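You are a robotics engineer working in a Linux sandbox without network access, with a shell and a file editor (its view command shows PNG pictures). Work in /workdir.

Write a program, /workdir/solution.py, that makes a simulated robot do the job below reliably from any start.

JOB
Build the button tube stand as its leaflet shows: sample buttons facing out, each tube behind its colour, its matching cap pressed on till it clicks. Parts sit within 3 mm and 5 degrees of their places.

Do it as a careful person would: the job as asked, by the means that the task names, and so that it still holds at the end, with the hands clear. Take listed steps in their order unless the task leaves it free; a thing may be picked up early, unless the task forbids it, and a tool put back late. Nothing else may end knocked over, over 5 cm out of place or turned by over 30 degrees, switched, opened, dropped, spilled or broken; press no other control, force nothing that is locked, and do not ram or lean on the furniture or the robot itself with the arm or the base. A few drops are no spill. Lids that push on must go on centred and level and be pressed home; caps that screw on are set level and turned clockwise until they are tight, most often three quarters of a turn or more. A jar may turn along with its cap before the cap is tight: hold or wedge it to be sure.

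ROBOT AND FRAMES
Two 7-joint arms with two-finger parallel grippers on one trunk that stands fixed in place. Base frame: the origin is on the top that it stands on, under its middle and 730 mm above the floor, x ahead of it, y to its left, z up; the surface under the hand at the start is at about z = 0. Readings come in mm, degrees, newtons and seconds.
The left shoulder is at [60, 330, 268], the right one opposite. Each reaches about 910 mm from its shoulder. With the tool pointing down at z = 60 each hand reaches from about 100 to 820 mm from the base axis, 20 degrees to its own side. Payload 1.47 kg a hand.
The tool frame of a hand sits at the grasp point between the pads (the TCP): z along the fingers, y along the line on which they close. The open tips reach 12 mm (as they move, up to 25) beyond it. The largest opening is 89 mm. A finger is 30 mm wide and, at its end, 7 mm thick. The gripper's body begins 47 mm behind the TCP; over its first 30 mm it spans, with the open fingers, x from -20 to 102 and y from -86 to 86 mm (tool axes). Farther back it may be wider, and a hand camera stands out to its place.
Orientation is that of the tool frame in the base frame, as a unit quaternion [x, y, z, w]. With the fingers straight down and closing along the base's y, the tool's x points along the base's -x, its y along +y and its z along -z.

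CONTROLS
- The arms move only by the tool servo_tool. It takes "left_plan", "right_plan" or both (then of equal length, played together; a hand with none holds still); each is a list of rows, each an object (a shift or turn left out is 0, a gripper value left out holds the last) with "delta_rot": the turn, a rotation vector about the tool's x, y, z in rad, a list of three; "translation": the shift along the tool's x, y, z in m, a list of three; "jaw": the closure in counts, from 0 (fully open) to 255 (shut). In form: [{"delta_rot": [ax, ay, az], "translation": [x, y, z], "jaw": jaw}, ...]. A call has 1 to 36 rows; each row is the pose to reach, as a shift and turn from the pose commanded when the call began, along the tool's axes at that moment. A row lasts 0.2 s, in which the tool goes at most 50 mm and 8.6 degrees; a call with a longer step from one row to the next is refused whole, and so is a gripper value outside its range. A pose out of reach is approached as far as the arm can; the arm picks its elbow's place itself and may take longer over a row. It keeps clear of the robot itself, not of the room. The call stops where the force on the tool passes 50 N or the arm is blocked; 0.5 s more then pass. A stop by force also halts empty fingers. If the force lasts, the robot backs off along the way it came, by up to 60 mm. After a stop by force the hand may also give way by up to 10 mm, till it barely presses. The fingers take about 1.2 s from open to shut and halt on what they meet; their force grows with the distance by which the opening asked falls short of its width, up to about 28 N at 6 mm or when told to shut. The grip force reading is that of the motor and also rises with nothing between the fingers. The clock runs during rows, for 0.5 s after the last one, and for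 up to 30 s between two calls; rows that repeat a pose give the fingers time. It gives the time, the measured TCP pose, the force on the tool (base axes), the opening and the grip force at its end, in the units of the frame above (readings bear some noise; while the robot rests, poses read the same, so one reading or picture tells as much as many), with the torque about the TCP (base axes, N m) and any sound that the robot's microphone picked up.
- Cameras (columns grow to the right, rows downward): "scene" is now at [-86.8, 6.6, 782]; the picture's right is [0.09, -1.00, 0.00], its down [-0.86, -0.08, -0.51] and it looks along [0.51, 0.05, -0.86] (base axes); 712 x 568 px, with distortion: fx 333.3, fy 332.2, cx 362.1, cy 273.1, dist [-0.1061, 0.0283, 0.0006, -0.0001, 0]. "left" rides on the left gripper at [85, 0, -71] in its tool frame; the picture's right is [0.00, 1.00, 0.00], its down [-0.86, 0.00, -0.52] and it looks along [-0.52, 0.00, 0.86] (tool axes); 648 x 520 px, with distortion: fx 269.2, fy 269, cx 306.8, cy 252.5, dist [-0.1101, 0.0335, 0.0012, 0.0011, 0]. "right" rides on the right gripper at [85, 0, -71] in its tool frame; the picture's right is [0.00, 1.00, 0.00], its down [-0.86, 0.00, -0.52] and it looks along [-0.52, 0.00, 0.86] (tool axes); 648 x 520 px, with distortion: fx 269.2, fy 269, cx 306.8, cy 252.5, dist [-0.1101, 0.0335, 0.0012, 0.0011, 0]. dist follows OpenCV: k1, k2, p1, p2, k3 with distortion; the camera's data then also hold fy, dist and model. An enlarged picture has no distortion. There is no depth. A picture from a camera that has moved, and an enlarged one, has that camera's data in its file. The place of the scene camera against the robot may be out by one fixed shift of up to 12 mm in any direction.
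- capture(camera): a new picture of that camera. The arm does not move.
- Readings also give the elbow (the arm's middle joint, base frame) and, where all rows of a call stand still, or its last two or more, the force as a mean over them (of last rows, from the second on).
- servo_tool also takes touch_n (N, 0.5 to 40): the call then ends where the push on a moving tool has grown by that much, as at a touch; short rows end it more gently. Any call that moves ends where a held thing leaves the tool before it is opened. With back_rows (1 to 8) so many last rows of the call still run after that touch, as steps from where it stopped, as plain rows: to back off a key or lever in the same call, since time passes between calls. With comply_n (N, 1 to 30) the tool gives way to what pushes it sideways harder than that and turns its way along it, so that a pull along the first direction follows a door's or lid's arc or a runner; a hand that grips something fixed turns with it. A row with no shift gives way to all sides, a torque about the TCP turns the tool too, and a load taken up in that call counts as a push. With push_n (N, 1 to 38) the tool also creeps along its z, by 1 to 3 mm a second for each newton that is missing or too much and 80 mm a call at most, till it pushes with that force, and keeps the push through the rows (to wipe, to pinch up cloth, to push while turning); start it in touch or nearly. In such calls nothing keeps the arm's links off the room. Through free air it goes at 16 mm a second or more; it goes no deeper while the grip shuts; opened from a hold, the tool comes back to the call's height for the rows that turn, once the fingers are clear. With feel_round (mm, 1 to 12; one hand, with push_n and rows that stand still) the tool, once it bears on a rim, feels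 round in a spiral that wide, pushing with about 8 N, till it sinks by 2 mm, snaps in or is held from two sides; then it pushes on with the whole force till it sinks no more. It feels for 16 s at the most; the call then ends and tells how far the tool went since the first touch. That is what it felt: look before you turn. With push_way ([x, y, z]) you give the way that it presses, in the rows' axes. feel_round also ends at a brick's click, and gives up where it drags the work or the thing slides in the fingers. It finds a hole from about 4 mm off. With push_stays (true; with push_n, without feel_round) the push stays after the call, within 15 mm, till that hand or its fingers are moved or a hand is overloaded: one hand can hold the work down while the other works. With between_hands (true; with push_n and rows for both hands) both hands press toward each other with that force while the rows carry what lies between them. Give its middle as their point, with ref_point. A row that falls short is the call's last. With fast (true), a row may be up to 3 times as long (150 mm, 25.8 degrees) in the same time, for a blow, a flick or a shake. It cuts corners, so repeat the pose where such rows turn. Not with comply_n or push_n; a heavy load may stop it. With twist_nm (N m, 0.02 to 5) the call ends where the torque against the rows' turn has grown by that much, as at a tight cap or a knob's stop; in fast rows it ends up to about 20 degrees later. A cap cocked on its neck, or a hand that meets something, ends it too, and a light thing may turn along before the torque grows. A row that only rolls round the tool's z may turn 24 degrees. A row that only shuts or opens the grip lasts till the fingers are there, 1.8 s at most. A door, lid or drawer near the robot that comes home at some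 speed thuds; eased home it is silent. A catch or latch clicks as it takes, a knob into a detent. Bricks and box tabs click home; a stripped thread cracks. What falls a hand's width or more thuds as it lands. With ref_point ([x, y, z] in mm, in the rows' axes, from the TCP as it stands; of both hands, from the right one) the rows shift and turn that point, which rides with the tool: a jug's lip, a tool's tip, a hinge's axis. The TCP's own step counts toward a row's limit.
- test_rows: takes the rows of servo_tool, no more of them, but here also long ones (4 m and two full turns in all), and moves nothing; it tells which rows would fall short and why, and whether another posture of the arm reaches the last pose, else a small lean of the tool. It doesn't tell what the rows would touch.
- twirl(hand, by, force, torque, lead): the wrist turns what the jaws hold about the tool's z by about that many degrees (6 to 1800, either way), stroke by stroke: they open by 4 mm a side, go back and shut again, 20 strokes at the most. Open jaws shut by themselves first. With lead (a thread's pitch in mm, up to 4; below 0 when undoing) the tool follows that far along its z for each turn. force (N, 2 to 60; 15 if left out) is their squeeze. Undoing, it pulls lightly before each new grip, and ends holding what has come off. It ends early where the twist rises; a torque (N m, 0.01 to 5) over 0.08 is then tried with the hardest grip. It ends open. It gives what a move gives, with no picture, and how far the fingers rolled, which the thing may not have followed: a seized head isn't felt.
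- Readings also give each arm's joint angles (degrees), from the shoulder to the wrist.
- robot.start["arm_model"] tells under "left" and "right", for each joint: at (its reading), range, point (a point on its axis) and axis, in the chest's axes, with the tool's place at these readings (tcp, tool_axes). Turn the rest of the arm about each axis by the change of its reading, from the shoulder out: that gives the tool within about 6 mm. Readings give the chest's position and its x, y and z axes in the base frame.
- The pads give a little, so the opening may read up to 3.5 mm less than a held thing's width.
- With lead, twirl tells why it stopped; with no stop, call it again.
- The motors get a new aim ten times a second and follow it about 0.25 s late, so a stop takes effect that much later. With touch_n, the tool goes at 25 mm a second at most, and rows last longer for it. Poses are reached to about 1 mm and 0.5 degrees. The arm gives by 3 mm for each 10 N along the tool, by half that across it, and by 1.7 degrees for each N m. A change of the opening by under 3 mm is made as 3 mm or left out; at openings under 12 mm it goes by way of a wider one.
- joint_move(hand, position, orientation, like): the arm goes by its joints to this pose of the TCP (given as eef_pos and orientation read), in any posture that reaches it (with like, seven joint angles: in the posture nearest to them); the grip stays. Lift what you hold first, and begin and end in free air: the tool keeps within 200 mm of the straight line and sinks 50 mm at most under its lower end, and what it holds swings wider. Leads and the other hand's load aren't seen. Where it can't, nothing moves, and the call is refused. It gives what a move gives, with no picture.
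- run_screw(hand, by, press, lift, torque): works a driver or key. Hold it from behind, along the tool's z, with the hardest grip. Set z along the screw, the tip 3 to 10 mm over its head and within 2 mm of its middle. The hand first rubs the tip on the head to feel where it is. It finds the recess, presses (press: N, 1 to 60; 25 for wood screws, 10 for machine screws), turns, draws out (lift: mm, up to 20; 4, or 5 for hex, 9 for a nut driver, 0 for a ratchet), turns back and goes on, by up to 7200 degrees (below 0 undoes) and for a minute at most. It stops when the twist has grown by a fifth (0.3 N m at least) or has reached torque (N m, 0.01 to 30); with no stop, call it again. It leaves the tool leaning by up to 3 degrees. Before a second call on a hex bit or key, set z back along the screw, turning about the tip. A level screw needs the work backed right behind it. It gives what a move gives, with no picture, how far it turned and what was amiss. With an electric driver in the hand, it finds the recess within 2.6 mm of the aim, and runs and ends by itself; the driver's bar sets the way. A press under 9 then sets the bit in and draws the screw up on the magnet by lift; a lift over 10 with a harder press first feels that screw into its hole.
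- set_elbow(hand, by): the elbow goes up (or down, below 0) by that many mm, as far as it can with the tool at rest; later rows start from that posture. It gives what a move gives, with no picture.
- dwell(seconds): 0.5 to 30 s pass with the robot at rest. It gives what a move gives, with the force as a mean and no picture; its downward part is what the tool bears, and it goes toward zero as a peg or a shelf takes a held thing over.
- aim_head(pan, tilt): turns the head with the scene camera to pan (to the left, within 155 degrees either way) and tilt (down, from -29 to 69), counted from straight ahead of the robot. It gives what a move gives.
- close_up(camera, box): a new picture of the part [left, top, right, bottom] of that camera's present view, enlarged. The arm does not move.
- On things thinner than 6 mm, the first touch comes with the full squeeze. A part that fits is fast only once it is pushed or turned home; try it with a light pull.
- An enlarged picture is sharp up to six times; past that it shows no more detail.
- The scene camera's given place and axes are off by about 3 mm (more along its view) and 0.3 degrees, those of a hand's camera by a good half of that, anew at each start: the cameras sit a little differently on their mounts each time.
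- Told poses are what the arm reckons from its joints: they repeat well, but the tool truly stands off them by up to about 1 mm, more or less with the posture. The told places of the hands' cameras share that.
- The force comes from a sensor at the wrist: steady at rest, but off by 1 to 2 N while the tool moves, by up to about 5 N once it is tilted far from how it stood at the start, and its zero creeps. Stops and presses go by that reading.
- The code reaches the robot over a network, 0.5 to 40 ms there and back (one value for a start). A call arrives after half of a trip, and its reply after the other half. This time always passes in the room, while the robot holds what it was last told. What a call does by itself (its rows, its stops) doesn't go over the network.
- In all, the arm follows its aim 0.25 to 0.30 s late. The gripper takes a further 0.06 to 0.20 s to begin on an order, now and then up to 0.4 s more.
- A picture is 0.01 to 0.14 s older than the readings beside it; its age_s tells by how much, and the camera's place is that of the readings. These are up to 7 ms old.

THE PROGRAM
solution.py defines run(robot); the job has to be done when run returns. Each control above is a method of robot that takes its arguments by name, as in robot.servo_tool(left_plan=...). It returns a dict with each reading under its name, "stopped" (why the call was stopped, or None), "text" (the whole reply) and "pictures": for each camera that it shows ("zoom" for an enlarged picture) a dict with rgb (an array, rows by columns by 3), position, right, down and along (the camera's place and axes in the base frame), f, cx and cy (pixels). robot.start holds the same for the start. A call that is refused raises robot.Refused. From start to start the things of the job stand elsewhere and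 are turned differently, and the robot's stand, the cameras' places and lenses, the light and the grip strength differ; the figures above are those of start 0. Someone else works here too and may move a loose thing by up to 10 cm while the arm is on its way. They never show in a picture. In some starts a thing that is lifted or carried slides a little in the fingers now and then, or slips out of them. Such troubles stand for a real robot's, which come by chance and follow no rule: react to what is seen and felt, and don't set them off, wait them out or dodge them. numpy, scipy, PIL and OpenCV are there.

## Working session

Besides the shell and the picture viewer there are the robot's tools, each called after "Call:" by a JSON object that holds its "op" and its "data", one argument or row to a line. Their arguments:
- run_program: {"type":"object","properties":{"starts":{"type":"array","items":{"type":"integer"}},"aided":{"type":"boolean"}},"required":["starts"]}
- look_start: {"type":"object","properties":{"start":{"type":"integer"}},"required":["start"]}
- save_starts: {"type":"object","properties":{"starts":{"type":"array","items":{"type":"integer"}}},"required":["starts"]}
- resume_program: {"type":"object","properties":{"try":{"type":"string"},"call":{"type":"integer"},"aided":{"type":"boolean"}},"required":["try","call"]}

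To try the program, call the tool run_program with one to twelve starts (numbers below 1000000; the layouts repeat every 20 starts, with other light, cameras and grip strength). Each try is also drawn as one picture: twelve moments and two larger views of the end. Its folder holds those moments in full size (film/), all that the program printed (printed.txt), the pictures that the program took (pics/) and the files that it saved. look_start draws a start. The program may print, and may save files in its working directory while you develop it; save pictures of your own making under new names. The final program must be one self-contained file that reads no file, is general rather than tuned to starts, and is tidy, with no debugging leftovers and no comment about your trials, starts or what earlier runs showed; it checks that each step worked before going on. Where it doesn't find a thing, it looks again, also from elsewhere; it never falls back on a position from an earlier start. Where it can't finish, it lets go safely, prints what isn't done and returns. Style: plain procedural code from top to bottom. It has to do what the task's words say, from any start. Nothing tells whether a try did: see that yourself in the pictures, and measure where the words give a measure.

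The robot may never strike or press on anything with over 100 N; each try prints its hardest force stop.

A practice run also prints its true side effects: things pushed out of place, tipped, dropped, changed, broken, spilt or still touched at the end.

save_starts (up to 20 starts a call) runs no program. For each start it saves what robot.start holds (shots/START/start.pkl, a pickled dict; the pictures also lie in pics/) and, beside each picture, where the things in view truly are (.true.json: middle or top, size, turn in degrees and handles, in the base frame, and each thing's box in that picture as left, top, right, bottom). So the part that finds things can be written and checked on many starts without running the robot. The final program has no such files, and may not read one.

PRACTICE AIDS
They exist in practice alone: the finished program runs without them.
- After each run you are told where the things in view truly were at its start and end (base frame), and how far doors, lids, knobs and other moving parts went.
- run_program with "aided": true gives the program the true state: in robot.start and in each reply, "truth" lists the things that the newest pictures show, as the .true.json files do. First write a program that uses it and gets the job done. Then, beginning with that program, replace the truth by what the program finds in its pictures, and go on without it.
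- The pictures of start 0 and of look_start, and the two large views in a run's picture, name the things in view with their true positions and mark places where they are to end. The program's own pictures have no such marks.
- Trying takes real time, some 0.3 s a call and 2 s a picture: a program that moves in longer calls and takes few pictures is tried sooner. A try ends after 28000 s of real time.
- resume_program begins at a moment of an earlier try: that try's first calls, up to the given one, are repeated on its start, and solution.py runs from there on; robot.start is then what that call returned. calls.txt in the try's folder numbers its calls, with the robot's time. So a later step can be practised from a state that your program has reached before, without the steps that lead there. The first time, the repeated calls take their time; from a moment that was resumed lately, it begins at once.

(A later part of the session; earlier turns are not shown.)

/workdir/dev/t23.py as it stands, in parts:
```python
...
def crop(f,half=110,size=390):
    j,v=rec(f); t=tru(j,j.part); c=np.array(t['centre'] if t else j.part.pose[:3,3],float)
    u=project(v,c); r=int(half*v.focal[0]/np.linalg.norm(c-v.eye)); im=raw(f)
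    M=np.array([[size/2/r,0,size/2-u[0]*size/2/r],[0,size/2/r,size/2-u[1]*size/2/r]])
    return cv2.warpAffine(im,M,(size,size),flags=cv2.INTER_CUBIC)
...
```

```bash
cd /workdir && sed -n 1,140p solution.py
```

```text
"""Builds the button tube stand as its leaflet shows.

Every part is found by matching a solid model of it to the camera pictures, taken
with a grip that is clear of its neighbours, measured again in the hand beside its
place, set in by touch and checked. Lengths are in mm, angles in degrees; a pose is
a 4 x 4 matrix in the base frame.
"""
from functools import lru_cache
from itertools import product
from types import SimpleNamespace

import cv2
import numpy as np
from scipy.ndimage import gaussian_filter1d
from scipy.optimize import linear_sum_assignment
from scipy.spatial.transform import Rotation

# The kit. A part's x points to the back of the stand, its y to the left, its z up.
COLOURS = ("blue", "purple", "pink", "orange", "black", "white", "teal")  # in the leaflet's order
HUES = {"blue": 218, "purple": 266, "pink": 326, "orange": 32, "teal": 165, "white": 65, "brown": 20}
COMMON = ("brown", "orange", "white", "black", "teal")  # colours that the room round the mat may have too
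MAT = 9.0  # height of the mat
ROW = np.arange(-120.0, 121.0, 40.0)  # y of the wells, the holes and the sample buttons
ROUND, LONG = ("tube", "cap"), ("base", "plate", "strip")
SIZES = {"base": (100, 344, 24), "end": (52, 12, 71), "plate": (52, 344, 10),
         "strip": (6, 280, 44), "tube": (28, 28, 90), "cap": (33, 33, 20)}
RESTS = {"end": ((60, 32, 12), [0]), "plate": ((70, 10, 12), [-100, 100]),  # the blocks that hold a part at first:
         "strip": ((28, 30, 12), [-100, 100])}  # their size and their y

# How a part may rest, first as it is laid out: the axis and the angle of its turn, the height of its middle.
STANCES = {"base": [("x", 0, 21)], "end": [("x", 0, 44.5), ("x", 90, 15), ("y", 90, 35)],
           "plate": [("x", 0, 26), ("x", 0, 14), ("y", 90, 35)], "strip": [("x", 0, 31), ("y", 90, 13), ("y", 90, 25)],
           "tube": [("x", 0, 54), ("x", 90, 23)], "cap": [("x", 0, 19), ("x", 180, 20), ("x", 90, 25.5)]}
FOUND = {"base": 0.4, "end": 0.4, "plate": 0.4, "strip": 0.35, "tube": 0.3, "cap": 0.35}  # least merit in a search
SEEN = {"base": 0.5, "end": 0.6, "plate": 0.5, "strip": 0.5, "tube": 0.42, "cap": 0.5}  # least support from close by
HOME = {"end": 2.5, "plate": 2.5, "strip": 2.5, "tube": 3, "cap": 4.3}  # felt this near its seat, a part is down

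# How each part is handled: the grasp point on it, the headings of the hand over it, its width and
# the opening round it, how deep it goes into its seat, and from where the hand looks at that seat.
HANDLING = {
    "end": SimpleNamespace(point=(0, 0, 31), headings=(0, 180), width=12, opening=40, depth=13, aside=(-42, 0)),
    "plate": SimpleNamespace(point=(0, 0, 13), headings=(90, 270), width=52, opening=68, depth=19, aside=(70, 0)),
    "strip": SimpleNamespace(point=(-2.15, 0, 25), headings=(90, 270), width=10.3, opening=30, depth=14,
                             aside=(-22, 0)),
    "tube": SimpleNamespace(point=(0, 0, 46), headings=range(0, 360, 15), width=28, opening=42, depth=64,
                            aside=(0, 42)),
    "cap": SimpleNamespace(point=(0, 0, 16.5), headings=range(0, 360, 15), width=33, opening=44, depth=12,
                           aside=(0, 42)),
}

# The robot.
SIDE = {"left": 1, "right": -1}
OTHER = {"left": "right", "right": "left"}
WRIST = (0, 0, -246.7)  # in the tool frame
CAMERA_PLACE = np.array([85.0, 0.0, -71.0])  # in the tool frame
CAMERA_AXES = np.array([[0, 1, 0], [-0.8559, 0, -0.5171], [-0.5171, 0, 0.8559]])
WORK_AREA = np.array([[0, -720], [600, 720]])  # two corners
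ACROSS = (390, 130, -130, -390)  # where the hands look from to see the whole kit, to the left of its middle
TRAVEL = 155.0  # an empty hand this high passes over the whole kit
OPEN_X, OPEN_Y, OPEN_Z = 290, 215, 205  # an arm has room to swing this far out, up to this far across, and this high
FREE_AIR = (345, 0, 260)  # a place high over the table, in reach of both hands
HOVER = 35.0  # the last look at a part is from this far behind its grip
POOR_GRIP = -12  # a grip of less merit than this isn't tried


# ---------------------------------------------------------------- geometry

def spin(axis, degrees):
    return Rotation.from_rotvec(np.multiply.outer(degrees, np.eye(3)["xyz".index(axis)]), degrees=True).as_matrix()


def pose_at(position=(0, 0, 0), rotation=np.eye(3)):
    pose = np.eye(4)
    pose[:3, :3], pose[:3, 3] = rotation, position
    return pose


def shifted(pose, shift):
    return pose_at(pose[:3, 3] + shift, pose[:3, :3])


def at_height(pose, height):
    return shifted(pose, (0, 0, height - pose[2, 3]))


def gap(first, second):
    """The distance and the angle between two poses."""
    turn = Rotation.from_matrix(first[:3, :3].T @ second[:3, :3])
    return np.linalg.norm(first[:3, 3] - second[:3, 3]), np.degrees(turn.magnitude())


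def level_axes(poses):
    """Upright axes whose y lies under the pose's y."""
    return spin("z", np.degrees(np.arctan2(-poses[..., 0, 1], poses[..., 1, 1])))


def carry_points(pose, points):
    return np.asarray(points, float) @ pose[:3, :3].T + pose[:3, 3]


def unit(vectors):
    return vectors / (np.linalg.norm(vectors, axis=-1, keepdims=True) + 1e-9)


def lean(pose, up=1):
    """The angle by which a pose's z is off the vertical (up=-1: off straight down)."""
    return np.degrees(np.arccos(np.clip(up * pose[2, 2], -1, 1)))


def oblong(x, y, at=(0, 0)):
    return np.array([[1, 1], [-1, 1], [-1, -1], [1, -1]]) * [x / 2, y / 2] + at


def circle(diameter, corners, at=(0, 0)):
    angles = np.arange(corners) * 2 * np.pi / corners
    return np.c_[np.cos(angles), np.sin(angles)] * diameter / 2 + at


def spread_over(length, step):
    count = max(1, round(length / step))
    return (np.arange(count) + 0.5) * length / count


def prism(outline, low, high, step, frame=np.eye(4), hole=False):
    """A convex solid as its faces (normal, offset) and points on its edges.

    An edge point holds its place, its direction, the normals of its two faces and
    the way out of the solid. A hole has only its upper rim, with one face.
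    """
    corners = np.c_[outline, np.zeros(len(outline))]
    runs = np.roll(corners, -1, 0) - corners
    up = np.array([0.0, 0.0, 1.0])
    sides = np.cross(unit(runs), up)
    edges = []
    for corner, run, side, before in zip(corners, runs, sides, np.roll(sides, 1, 0)):
        way = unit(run)
        for along in spread_over(np.linalg.norm(run), step):
            point = corner + along * way
            if hole:
                edges.append([point + high * up, way, up, 0 * up, -side])
```

Call:
{"op": "run_program", "data": {
  "starts": [313,314,315,316,317,318,319,320],
  "aided": false
}}

```text
start 313: the program ran to its end; ended at 516 s after 318 calls; force stops 0; side effects: none; picture: runs/055_start313/film.png
truly, at the start (base frame, mm): holed plate middle [355.0, 0.0, 26.0], turned -90.0 degrees; sample strip middle [438.0, 0.0, 31.0], turned -90.0 degrees; end piece middle [220.0, 245.0, 45.0], turned -90.0 degrees; end piece middle [220.0, -245.0, 45.0], turned -90.0 degrees; orange button tube middle [365.0, 295.0, 54.0], turned -90.0 degrees; pink button tube middle [300.0, 225.0, 54.0], turned -90.0 degrees; purple button tube middle [430.0, 295.0, 54.0], turned -90.0 degrees; blue button tube middle [300.0, 365.0, 54.0], turned -90.0 degrees; teal button tube middle [365.0, 365.0, 54.0], turned -90.0 degrees; white button tube middle [300.0, 295.0, 54.0], turned -90.0 degrees; black button tube middle [365.0, 225.0, 54.0], turned -90.0 degrees; orange tube cap middle [300.0, -295.0, 19.0], turned -90.0 degrees; pink tube cap middle [365.0, -365.0, 19.0], turned -90.0 degrees; purple tube cap middle [374.0, -242.0, 19.0], turned 166.0 degrees; blue tube cap middle [439.0, -284.0, 19.0], turned -36.0 degrees; teal tube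 cap middle [300.0, -225.0, 19.0], turned -90.0 degrees
truly, at the end (base frame, mm): holed plate middle [253.0, -4.0, 78.0], turned -90.0 degrees; sample strip middle [204.0, -5.0, 41.0], turned -90.0 degrees; end piece middle [252.0, 148.0, 56.0], turned -90.0 degrees; end piece middle [253.0, -158.0, 56.0], turned -90.0 degrees; orange button tube middle [253.0, 115.0, 64.0], turned -102.0 degrees; pink button tube middle [253.0, 75.0, 64.0], turned -102.0 degrees; purple button tube middle [253.0, 35.0, 64.0], turned -90.0 degrees; blue button tube middle [253.0, -5.0, 64.0], turned -90.0 degrees; teal button tube middle [252.0, -45.0, 64.0], turned -96.0 degrees; white button tube middle [253.0, -85.0, 64.0], turned -101.0 degrees; black button tube middle [253.0, -125.0, 64.0], turned -96.0 degrees; orange tube cap middle [253.0, 115.0, 107.0], turned -104.0 degrees; pink tube cap middle [253.0, 75.0, 107.0], turned -89.0 degrees; purple tube cap middle [253.0, 35.0, 107.0], turned 160.0 degrees; blue tube cap middle [253.0, -5.0, 107.0], turned -37.0 degrees; teal tube cap middle [252.0, -45.0, 107.0], turned -97.0 degrees
The stand is built.

start 314: the program ran to its end; ended at 524 s after 317 calls; force stops 0; side effects: none; picture: runs/055_start314/film.png
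truly, at the start (base frame, mm): holed plate middle [355.0, 0.0, 26.0], turned -90.0 degrees; sample strip middle [438.0, 0.0, 31.0], turned -90.0 degrees; end piece middle [220.0, 245.0, 45.0], turned -90.0 degrees; end piece middle [220.0, -245.0, 45.0], turned -90.0 degrees; orange button tube middle [365.0, 295.0, 54.0], turned -90.0 degrees; pink button tube middle [300.0, 225.0, 54.0], turned -90.0 degrees; purple button tube middle [430.0, 295.0, 54.0], turned -90.0 degrees; blue button tube middle [312.0, 365.0, 54.0], turned 165.0 degrees; teal button tube middle [380.0, 384.0, 54.0], turned -56.0 degrees; white button tube middle [300.0, 295.0, 54.0], turned -90.0 degrees; black button tube middle [365.0, 225.0, 54.0], turned -90.0 degrees; orange tube cap middle [300.0, -295.0, 19.0], turned -90.0 degrees; pink tube cap middle [365.0, -365.0, 19.0], turned -90.0 degrees; purple tube cap middle [365.0, -225.0, 19.0], turned -90.0 degrees; blue tube cap middle [430.0, -295.0, 19.0], turned -90.0 degrees; teal tube cap middle [300.0, -225.0, 19.0], turned -90.0 degrees
truly, at the end (base frame, mm): holed plate middle [254.0, -6.0, 78.0], turned -90.0 degrees; sample strip middle [205.0, -6.0, 41.0], turned -90.0 degrees; end piece middle [253.0, 147.0, 56.0], turned -90.0 degrees; end piece middle [253.0, -159.0, 56.0], turned -90.0 degrees; orange button tube middle [253.0, 113.0, 64.0], turned -104.0 degrees; pink button tube middle [253.0, 74.0, 64.0], turned -99.0 degrees; purple button tube middle [253.0, 34.0, 64.0], turned -95.0 degrees; blue button tube middle [254.0, -6.0, 64.0], turned 165.0 degrees; teal button tube middle [253.0, -47.0, 64.0], turned -69.0 degrees; white button tube middle [252.0, -86.0, 64.0], turned -104.0 degrees; black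 button tube middle [254.0, -126.0, 64.0], turned -101.0 degrees; orange tube cap middle [253.0, 113.0, 107.0], turned -98.0 degrees; pink tube cap middle [253.0, 74.0, 107.0], turned -92.0 degrees; purple tube cap middle [253.0, 34.0, 107.0], turned -102.0 degrees; blue tube cap middle [254.0, -6.0, 107.0], turned -121.0 degrees; teal tube cap middle [253.0, -47.0, 107.0], turned -102.0 degrees
The stand is built.

start 315: the program ran to its end; ended at 516 s after 314 calls; force stops 0; side effects: none; picture: runs/055_start315/film.png
truly, at the start (base frame, mm): holed plate middle [355.0, 0.0, 26.0], turned -90.0 degrees; sample strip middle [438.0, 0.0, 31.0], turned -90.0 degrees; end piece middle [220.0, 245.0, 45.0], turned -90.0 degrees; end piece middle [220.0, -245.0, 45.0], turned -90.0 degrees; orange button tube middle [365.0, 295.0, 54.0], turned -90.0 degrees; pink button tube middle [300.0, 225.0, 54.0], turned -90.0 degrees; purple button tube middle [430.0, 295.0, 54.0], turned -90.0 degrees; blue button tube middle [300.0, 365.0, 54.0], turned -90.0 degrees; teal button tube middle [365.0, 365.0, 54.0], turned -90.0 degrees; white button tube middle [300.0, 295.0, 54.0], turned -90.0 degrees; black button tube middle [365.0, 225.0, 54.0], turned -90.0 degrees; orange tube cap middle [300.0, -295.0, 19.0], turned -90.0 degrees; pink tube cap middle [365.0, -365.0, 19.0], turned -90.0 degrees; purple tube cap middle [373.0, -222.0, 19.0], turned -117.0 degrees; blue tube cap middle [441.0, -310.0, 19.0], turned -9.0 degrees; teal tube cap middle [300.0, -225.0, 19.0], turned -90.0 degrees
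truly, at the end (base frame, mm): holed plate middle [253.0, -6.0, 78.0], turned -90.0 degrees; sample strip middle [205.0, -7.0, 41.0], turned -90.0 degrees; end piece middle [252.0, 147.0, 56.0], turned -90.0 degrees; end piece middle [254.0, -159.0, 56.0], turned -90.0 degrees; orange button tube middle [253.0, 113.0, 64.0], turned -98.0 degrees; pink button tube middle [253.0, 73.0, 64.0], turned -101.0 degrees; purple button tube middle [254.0, 33.0, 64.0], turned -101.0 degrees; blue button tube middle [253.0, -6.0, 64.0], turned -94.0 degrees; teal button tube middle [253.0, -47.0, 64.0], turned -97.0 degrees; white button tube middle [254.0, -86.0, 64.0], turned -103.0 degrees; black button tube middle [253.0, -126.0, 64.0], turned -106.0 degrees; orange tube cap middle [253.0, 113.0, 107.0], turned -104.0 degrees; pink tube cap middle [253.0, 73.0, 107.0], turned -93.0 degrees; purple tube cap middle [254.0, 33.0, 107.0], turned -130.0 degrees; blue tube cap middle [253.0, -6.0, 107.0], turned -20.0 degrees; teal tube cap middle [253.0, -47.0, 107.0], turned -103.0 degrees
The stand is built.

start 316: the program ran to its end; ended at 555 s after 324 calls; force stops 0; side effects: none; picture: runs/055_start316/film.png
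truly, at the start (base frame, mm): holed plate middle [405.0, -150.0, 26.0], turned -90.0 degrees; sample strip middle [488.0, -150.0, 31.0], turned -90.0 degrees; end piece middle [270.0, 95.0, 45.0], turned -90.0 degrees; end piece middle [270.0, -395.0, 45.0], turned -90.0 degrees; orange button tube middle [415.0, 145.0, 54.0], turned -90.0 degrees; pink button tube middle [350.0, 75.0, 54.0], turned -90.0 degrees; purple button tube middle [480.0, 145.0, 54.0], turned -90.0 degrees; blue button tube middle [350.0, 215.0, 54.0], turned -90.0 degrees; teal button tube middle [415.0, 215.0, 54.0], turned -90.0 degrees; white button tube middle [350.0, 145.0, 54.0], turned -90.0 degrees; black button tube middle [415.0, 75.0, 54.0], turned -90.0 degrees; orange tube cap middle [350.0, -445.0, 19.0], turned -90.0 degrees; pink tube cap middle [415.0, -515.0, 19.0], turned -90.0 degrees; purple tube cap middle [402.0, -361.0, 19.0], turned 75.0 degrees; blue tube cap middle [480.0, -445.0, 19.0], turned -90.0 degrees; teal tube cap middle [350.0, -375.0, 19.0], turned -90.0 degrees
truly, at the end (base frame, mm): holed plate middle [303.0, -154.0, 78.0], turned -90.0 degrees; sample strip middle [255.0, -154.0, 41.0], turned -90.0 degrees; end piece middle [303.0, -1.0, 56.0], turned -90.0 degrees; end piece middle [303.0, -307.0, 56.0], turned -90.0 degrees; orange button tube middle [302.0, -34.0, 64.0], turned -100.0 degrees; pink button tube middle [303.0, -74.0, 64.0], turned -103.0 degrees; purple button tube middle [303.0, -114.0, 64.0], turned -92.0 degrees; blue button tube middle [303.0, -154.0, 64.0], turned -101.0 degrees; teal button tube middle [303.0, -194.0, 64.0], turned -97.0 degrees; white button tube middle [304.0, -234.0, 64.0], turned -101.0 degrees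; black button tube middle [303.0, -274.0, 64.0], turned -101.0 degrees; orange tube cap middle [302.0, -34.0, 107.0], turned -98.0 degrees; pink tube cap middle [303.0, -74.0, 107.0], turned -102.0 degrees; purple tube cap middle [303.0, -114.0, 107.0], turned 4.0 degrees; blue tube cap middle [303.0, -154.0, 107.0], turned -102.0 degrees; teal tube cap middle [303.0, -194.0, 107.0], turned -91.0 degrees
The stand is built.

start 317: the program ran to its end; ended at 683 s after 400 calls; force stops 0; side effects: none; picture: runs/055_start317/film.png
truly, at the start (base frame, mm): holed plate middle [355.0, 0.0, 26.0], turned -90.0 degrees; sample strip middle [438.0, 0.0, 31.0], turned -90.0 degrees; end piece middle [220.0, 245.0, 45.0], turned -90.0 degrees; end piece middle [220.0, -245.0, 45.0], turned -90.0 degrees; orange button tube middle [365.0, 295.0, 54.0], turned -90.0 degrees; pink button tube middle [300.0, 225.0, 54.0], turned -90.0 degrees; purple button tube middle [430.0, 295.0, 54.0], turned -90.0 degrees; blue button tube middle [300.0, 365.0, 54.0], turned -90.0 degrees; teal button tube middle [365.0, 365.0, 54.0], turned -90.0 degrees; white button tube middle [300.0, 295.0, 54.0], turned -90.0 degrees; black button tube middle [365.0, 225.0, 54.0], turned -90.0 degrees; orange tube cap middle [300.0, -295.0, 19.0], turned -90.0 degrees; pink tube cap middle [365.0, -365.0, 19.0], turned -90.0 degrees; purple tube cap middle [365.0, -225.0, 19.0], turned -90.0 degrees; blue tube cap middle [430.0, -295.0, 19.0], turned -90.0 degrees; teal tube cap middle [300.0, -225.0, 19.0], turned -90.0 degrees
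truly, at the end (base frame, mm): holed plate middle [254.0, -5.0, 78.0], turned -90.0 degrees; sample strip middle [205.0, -5.0, 41.0], turned -90.0 degrees; end piece middle [254.0, 148.0, 56.0], turned -90.0 degrees; end piece middle [254.0, -157.0, 56.0], turned -90.0 degrees; orange button tube middle [254.0, 115.0, 64.0], turned -93.0 degrees; pink button tube middle [254.0, 75.0, 64.0], turned -93.0 degrees; purple button tube middle [254.0, 35.0, 64.0], turned -105.0 degrees; blue button tube middle [254.0, -4.0, 64.0], turned -103.0 degrees; teal button tube middle [254.0, -45.0, 64.0], turned -97.0 degrees; white button tube middle [253.0, -85.0, 64.0], turned -104.0 degrees; black button tube middle [254.0, -125.0, 64.0], turned -51.0 degrees; orange tube cap middle [254.0, 115.0, 107.0], turned -105.0 degrees; pink tube cap middle [254.0, 75.0, 107.0], turned 168.0 degrees; purple tube cap middle [254.0, 35.0, 107.0], turned -103.0 degrees; blue tube cap middle [254.0, -4.0, 107.0], turned -92.0 degrees; teal tube cap middle [254.0, -45.0, 107.0], turned -95.0 degrees
The black tube slipped out
The pink cap slipped out
The stand is built.

start 318: the program ran to its end; ended at 634 s after 346 calls; force stops 0; side effects: none; picture: runs/055_start318/film.png
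truly, at the start (base frame, mm): holed plate middle [405.0, -100.0, 26.0], turned -90.0 degrees; sample strip middle [488.0, -100.0, 31.0], turned -90.0 degrees; end piece middle [270.0, 145.0, 45.0], turned -90.0 degrees; end piece middle [270.0, -345.0, 45.0], turned -90.0 degrees; orange button tube middle [415.0, 195.0, 54.0], turned -90.0 degrees; pink button tube middle [350.0, 125.0, 54.0], turned -90.0 degrees; purple button tube middle [480.0, 195.0, 54.0], turned -90.0 degrees; blue button tube middle [350.0, 265.0, 54.0], turned -90.0 degrees; teal button tube middle [415.0, 265.0, 54.0], turned -90.0 degrees; white button tube middle [350.0, 195.0, 54.0], turned -90.0 degrees; black button tube middle [415.0, 125.0, 54.0], turned -90.0 degrees; orange tube cap middle [350.0, -395.0, 19.0], turned -90.0 degrees; pink tube cap middle [415.0, -465.0, 19.0], turned -90.0 degrees; purple tube cap middle [415.0, -325.0, 19.0], turned -90.0 degrees; blue tube cap middle [480.0, -395.0, 19.0], turned -90.0 degrees; teal tube cap middle [350.0, -325.0, 19.0], turned -90.0 degrees
truly, at the end (base frame, mm): holed plate middle [302.0, -100.0, 78.0], turned -91.0 degrees; sample strip middle [253.0, -101.0, 41.0], turned -91.0 degrees; end piece middle [303.0, 52.0, 56.0], turned -91.0 degrees; end piece middle [299.0, -254.0, 56.0], turned -91.0 degrees; orange button tube middle [303.0, 19.0, 64.0], turned -93.0 degrees; pink button tube middle [302.0, -21.0, 64.0], turned -92.0 degrees; purple button tube middle [302.0, -61.0, 64.0], turned -93.0 degrees; blue button tube middle [302.0, -101.0, 64.0], turned -101.0 degrees; teal button tube middle [301.0, -141.0, 64.0], turned -103.0 degrees; white button tube middle [299.0, -181.0, 64.0], turned -103.0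 degrees; black button tube middle [299.0, -221.0, 64.0], turned -105.0 degrees; orange tube cap middle [303.0, 19.0, 107.0], turned -93.0 degrees; pink tube cap middle [302.0, -21.0, 107.0], turned -104.0 degrees; purple tube cap middle [302.0, -61.0, 107.0], turned -93.0 degrees; blue tube cap middle [302.0, -101.0, 107.0], turned -95.0 degrees; teal tube cap middle [301.0, -141.0, 107.0], turned -106.0 degrees
The end piece slipped out
The stand is built.

start 319: the program ran to its end; ended at 642 s after 353 calls; force stops 0; side effects: none; picture: runs/055_start319/film.png
truly, at the start (base frame, mm): holed plate middle [355.0, 0.0, 26.0], turned -90.0 degrees; sample strip middle [438.0, 0.0, 31.0], turned -90.0 degrees; end piece middle [220.0, 245.0, 45.0], turned -90.0 degrees; end piece middle [220.0, -245.0, 45.0], turned -90.0 degrees; orange button tube middle [365.0, 295.0, 54.0], turned -90.0 degrees; pink button tube middle [300.0, 225.0, 54.0], turned -90.0 degrees; purple button tube middle [430.0, 295.0, 54.0], turned -90.0 degrees; blue button tube middle [300.0, 365.0, 54.0], turned -90.0 degrees; teal button tube middle [382.0, 379.0, 54.0], turned -146.0 degrees; white button tube middle [300.0, 295.0, 54.0], turned -90.0 degrees; black button tube middle [365.0, 225.0, 54.0], turned -90.0 degrees; orange tube cap middle [300.0, -295.0, 19.0], turned -90.0 degrees; pink tube cap middle [365.0, -365.0, 19.0], turned -90.0 degrees; purple tube cap middle [381.0, -215.0, 19.0], turned 171.0 degrees; blue tube cap middle [449.0, -278.0, 19.0], turned -117.0 degrees; teal tube cap middle [300.0, -225.0, 19.0], turned -90.0 degrees
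truly, at the end (base frame, mm): holed plate middle [252.0, -4.0, 78.0], turned -90.0 degrees; sample strip middle [203.0, -5.0, 41.0], turned -90.0 degrees; end piece middle [252.0, 149.0, 56.0], turned -90.0 degrees; end piece middle [251.0, -157.0, 56.0], turned -90.0 degrees; orange button tube middle [252.0, 115.0, 64.0], turned -97.0 degrees; pink button tube middle [252.0, 76.0, 64.0], turned -100.0 degrees; purple button tube middle [252.0, 35.0, 64.0], turned -101.0 degrees; blue button tube middle [252.0, -5.0, 64.0], turned -106.0 degrees; teal button tube middle [252.0, -45.0, 64.0], turned -156.0 degrees; white button tube middle [252.0, -85.0, 64.0], turned -94.0 degrees; black button tube middle [252.0, -124.0, 64.0], turned -97.0 degrees; orange tube cap middle [252.0, 115.0, 107.0], turned -105.0 degrees; pink tube cap middle [252.0, 76.0, 107.0], turned -105.0 degrees; purple tube cap middle [252.0, 35.0, 107.0], turned 165.0 degrees; blue tube cap middle [252.0, -5.0, 107.0], turned 104.0 degrees; teal tube cap middle [252.0, -45.0, 107.0], turned -96.0 degrees
The stand is built.

start 320: the program ran to its end; ended at 538 s after 321 calls; force stops 0; side effects: none; picture: runs/055_start320/film.png
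truly, at the start (base frame, mm): holed plate middle [355.0, 0.0, 26.0], turned -90.0 degrees; sample strip middle [438.0, 0.0, 31.0], turned -90.0 degrees; end piece middle [220.0, 245.0, 45.0], turned -90.0 degrees; end piece middle [220.0, -245.0, 45.0], turned -90.0 degrees; orange button tube middle [365.0, 295.0, 54.0], turned -90.0 degrees; pink button tube middle [300.0, 225.0, 54.0], turned -90.0 degrees; purple button tube middle [430.0, 295.0, 54.0], turned -90.0 degrees; blue button tube middle [300.0, 365.0, 54.0], turned -90.0 degrees; teal button tube middle [365.0, 365.0, 54.0], turned -90.0 degrees; white button tube middle [300.0, 295.0, 54.0], turned -90.0 degrees; black button tube middle [365.0, 225.0, 54.0], turned -90.0 degrees; orange tube cap middle [300.0, -295.0, 19.0], turned -90.0 degrees; pink tube cap middle [384.0, -365.0, 19.0], turned 150.0 degrees; purple tube cap middle [365.0, -225.0, 19.0], turned -90.0 degrees; blue tube cap middle [433.0, -277.0, 19.0], turned 91.0 degrees; teal tube cap middle [300.0, -225.0, 19.0], turned -90.0 degrees
truly, at the end (base frame, mm): holed plate middle [254.0, -4.0, 78.0], turned -90.0 degrees; sample strip middle [205.0, -5.0, 41.0], turned -90.0 degrees; end piece middle [253.0, 149.0, 56.0], turned -90.0 degrees; end piece middle [254.0, -157.0, 56.0], turned -90.0 degrees; orange button tube middle [253.0, 115.0, 64.0], turned -95.0 degrees; pink button tube middle [253.0, 75.0, 64.0], turned -96.0 degrees; purple button tube middle [253.0, 35.0, 64.0], turned -88.0 degrees; blue button tube middle [254.0, -5.0, 64.0], turned -105.0 degrees; teal button tube middle [253.0, -45.0, 64.0], turned -96.0 degrees; white button tube middle [254.0, -84.0, 64.0], turned -101.0 degrees; black button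 tube middle [254.0, -124.0, 64.0], turned -100.0 degrees; orange tube cap middle [253.0, 115.0, 107.0], turned -102.0 degrees; pink tube cap middle [253.0, 75.0, 107.0], turned 145.0 degrees; purple tube cap middle [253.0, 35.0, 107.0], turned -103.0 degrees; blue tube cap middle [254.0, -5.0, 107.0], turned 78.0 degrees; teal tube cap middle [253.0, -45.0, 107.0], turned -103.0 degrees
The stand is built.
```

View /workdir/runs/055_start317/film.png

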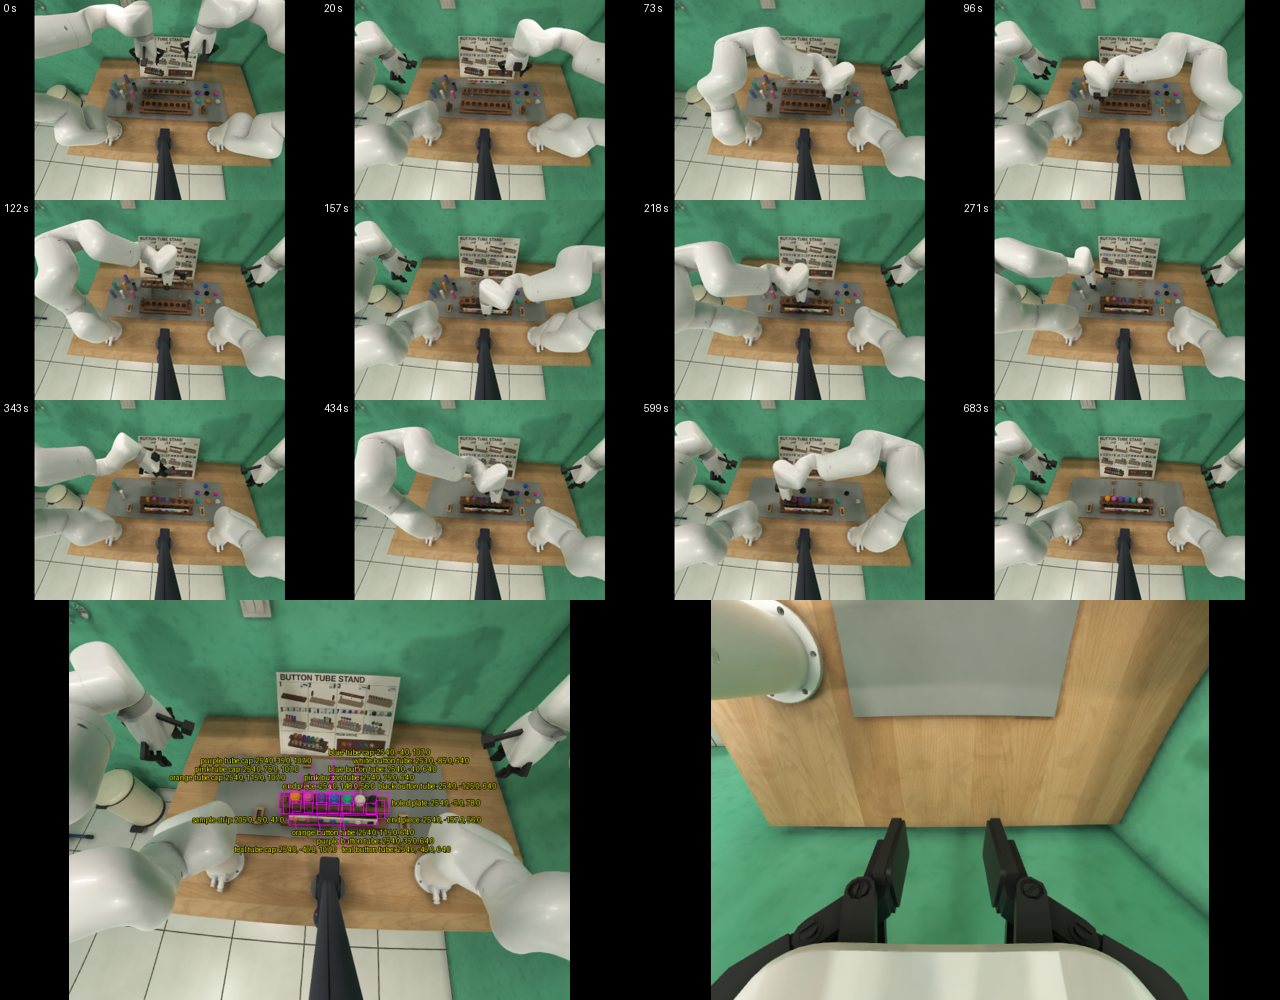

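View /workdir/runs/055_start318/film.png

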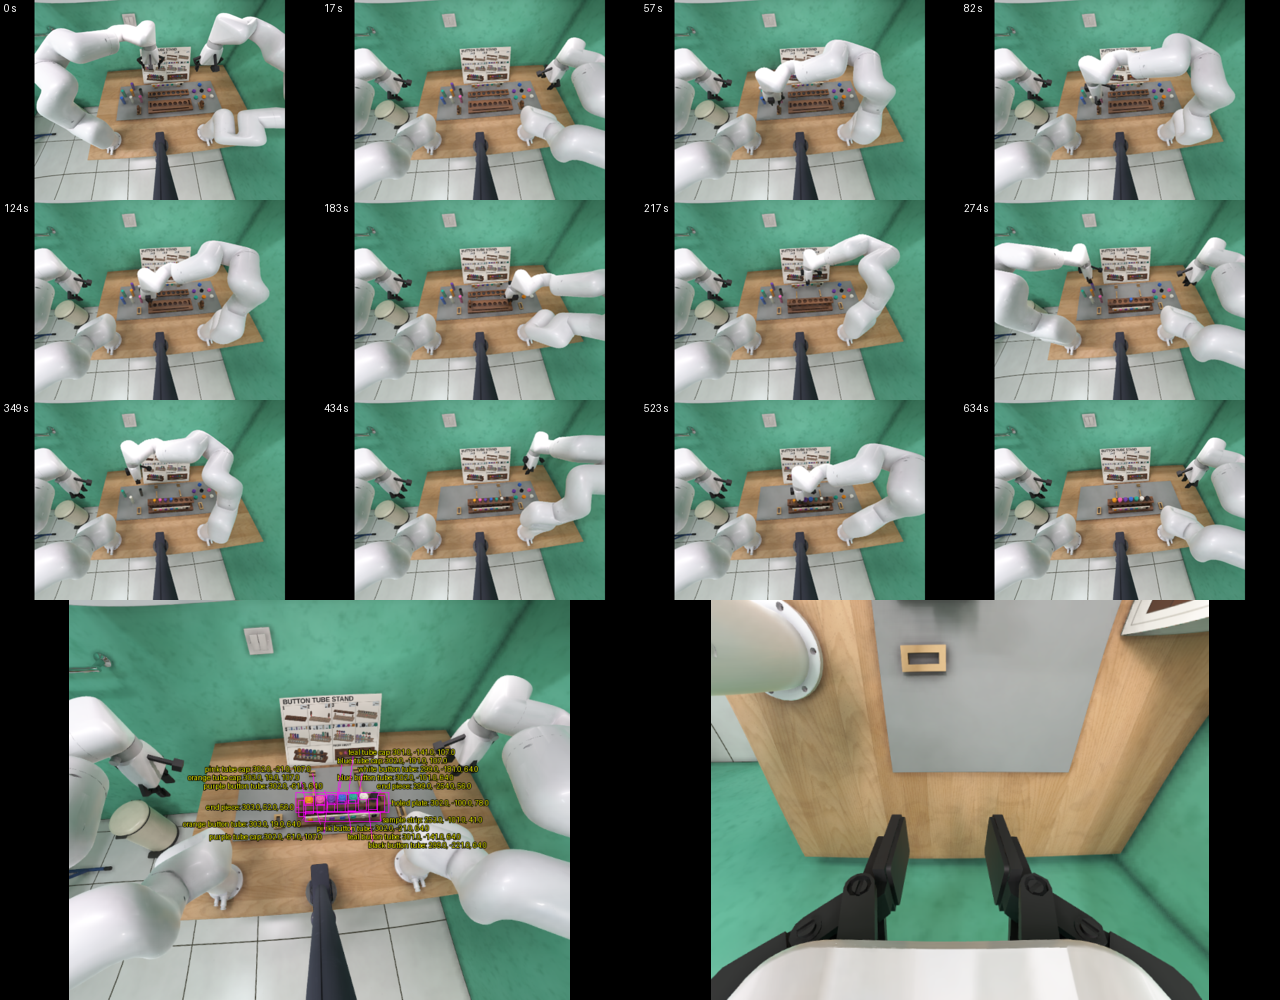

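```bash
cd /workdir && ls runs/055_start317 runs/055_start317/film; ls runs/055_start317/pics | tail -6; for s in 313 314 315 316 317 318 319 320; do echo -n "$s clicks: "; grep -ci click runs/055_start$s/calls.txt; done; tail -12 runs/055_start317/calls.txt | cut -c1-220
```

```text
runs/055_start317:
calls.txt
film
film.png
pics
printed.txt
solution.py

runs/055_start317/film:
00_0s.png
01_20s.png
02_73s.png
03_96s.png
04_122s.png
05_157s.png
06_218s.png
07_271s.png
08_343s.png
09_434s.png
10_599s.png
11_683s.png
423_right.json
423_right.png
432_right.json
432_right.png
440_right.json
440_right.png
313 clicks: 0
314 clicks: 0
315 clicks: 0
316 clicks: 0
317 clicks: 0
318 clicks: 0
319 clicks: 0
320 clicks: 0
389 663.0 s servo_tool
390 664.9 s servo_tool
391 667.2 s servo_tool
392 668.3 s servo_tool
393 668.3 s capture
394 669.8 s servo_tool
395 672.1 s servo_tool
396 673.5 s servo_tool
397 674.6 s servo_tool
398 675.8 s servo_tool
399 676.9 s servo_tool
400 682.6 s joint_move
```

```bash
cd /workdir && python3 - <<'E'
import glob
from PIL import Image, ImageDraw
W,H=486,390
m=Image.new('RGB',(W*4,H*2+2*200))
for i,s in enumerate(range(313,321)):
    p=sorted(glob.glob(f'runs/055_start{s}/pics/*.png'))[-1]
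    im=Image.open(p).convert('RGB').resize((W,H),Image.LANCZOS)
    ImageDraw.Draw(im).text((5,5),str(s),fill='yellow')
    m.paste(im,((i%4)*W,(i//4)*(H+200)))
    f=Image.open(sorted(glob.glob(f'runs/055_start{s}/film/*.png'))[-1]).convert('RGB')
    c=f.crop((270,240,490,330)).resize((W,200),Image.LANCZOS)
    m.paste(c,((i%4)*W,(i//4)*(H+200)+H))
m.save('v.png')
E
grep -n -i "click" solution.py; cmp solution.py runs/055_start320/solution.py && echo same
```

```text
1399:    """Presses the held cap till it clicks, and takes the load off again."""
1408:    """Unless it has clicked, presses a cap that lies on its tube with the shut fingers; True if it has clicked."""
same
```

View /workdir/v.png

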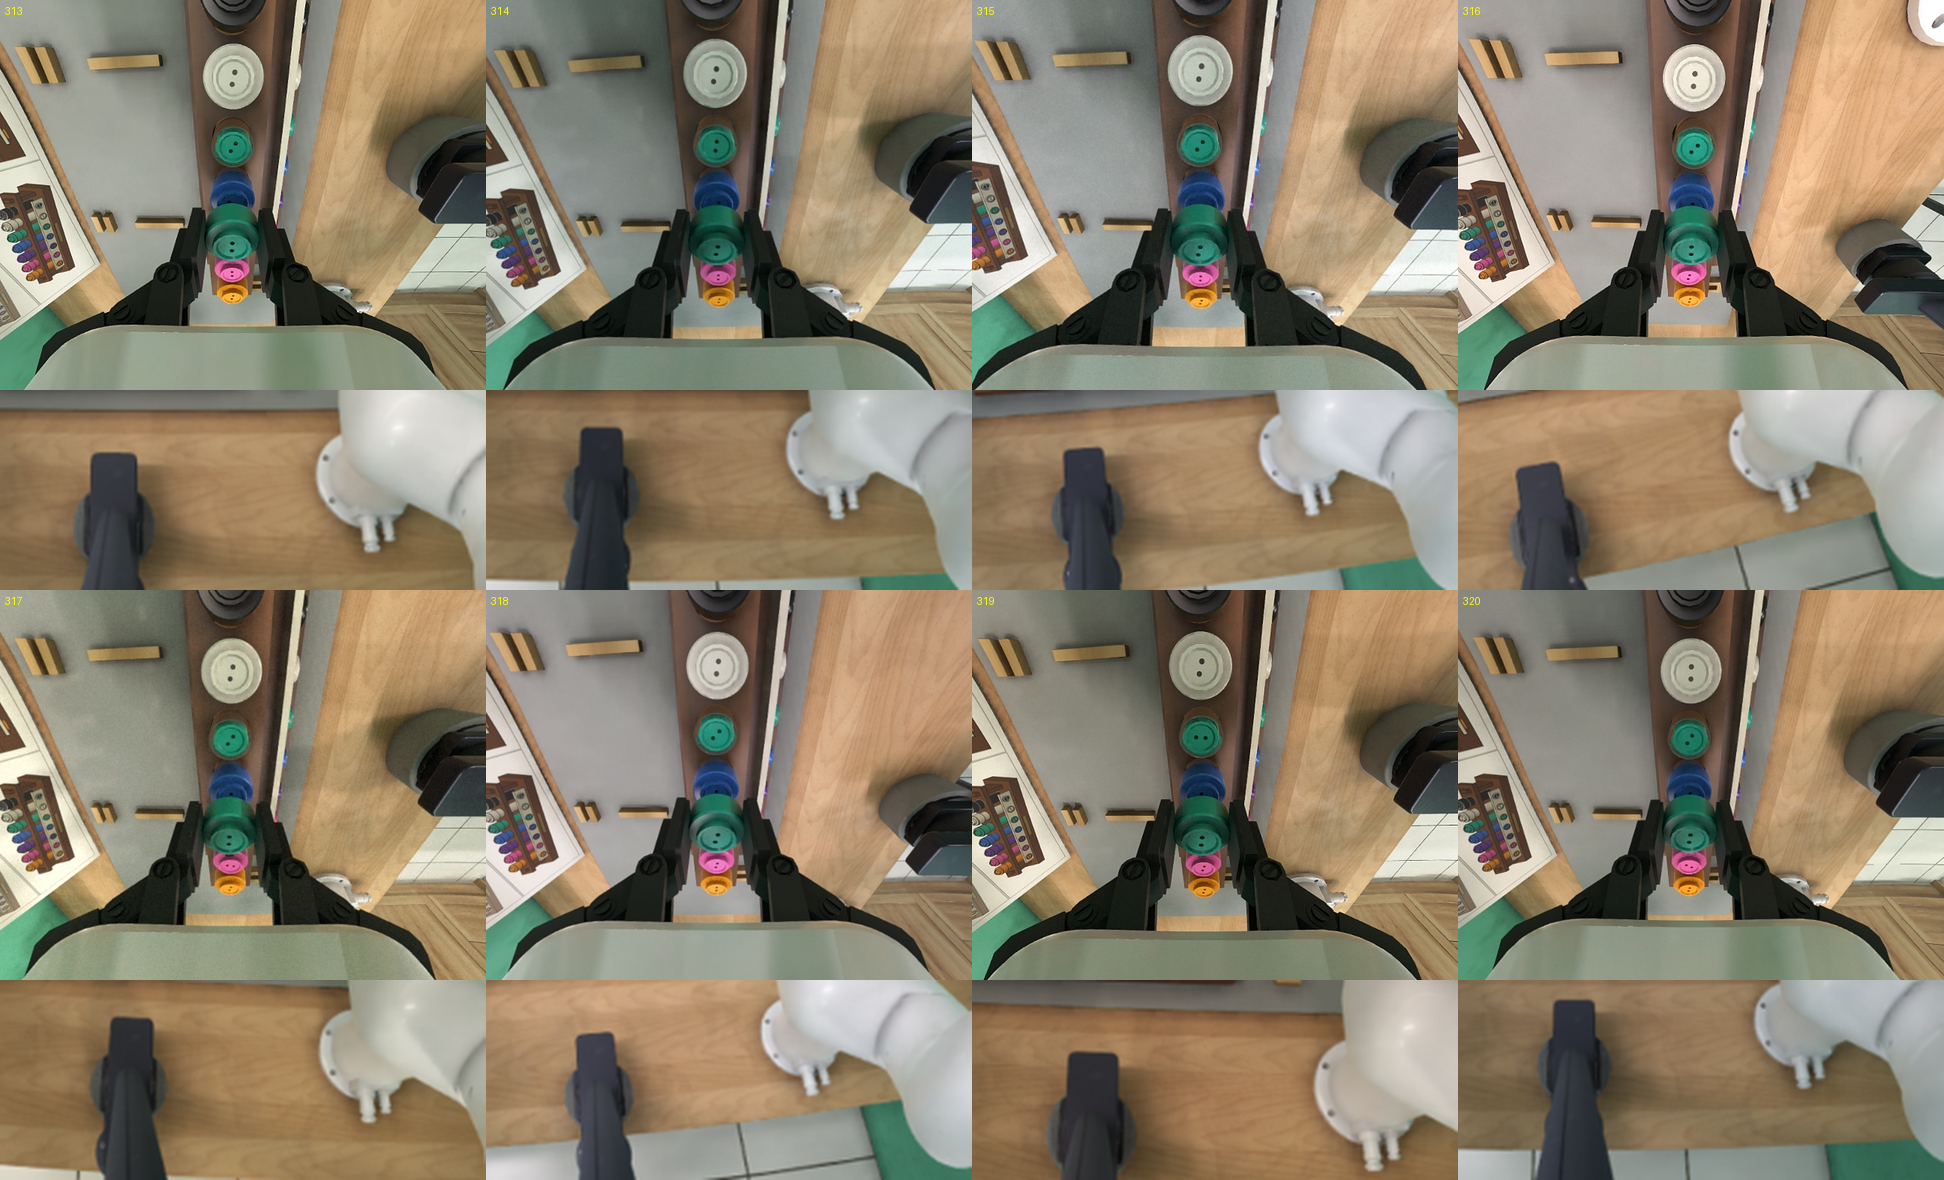

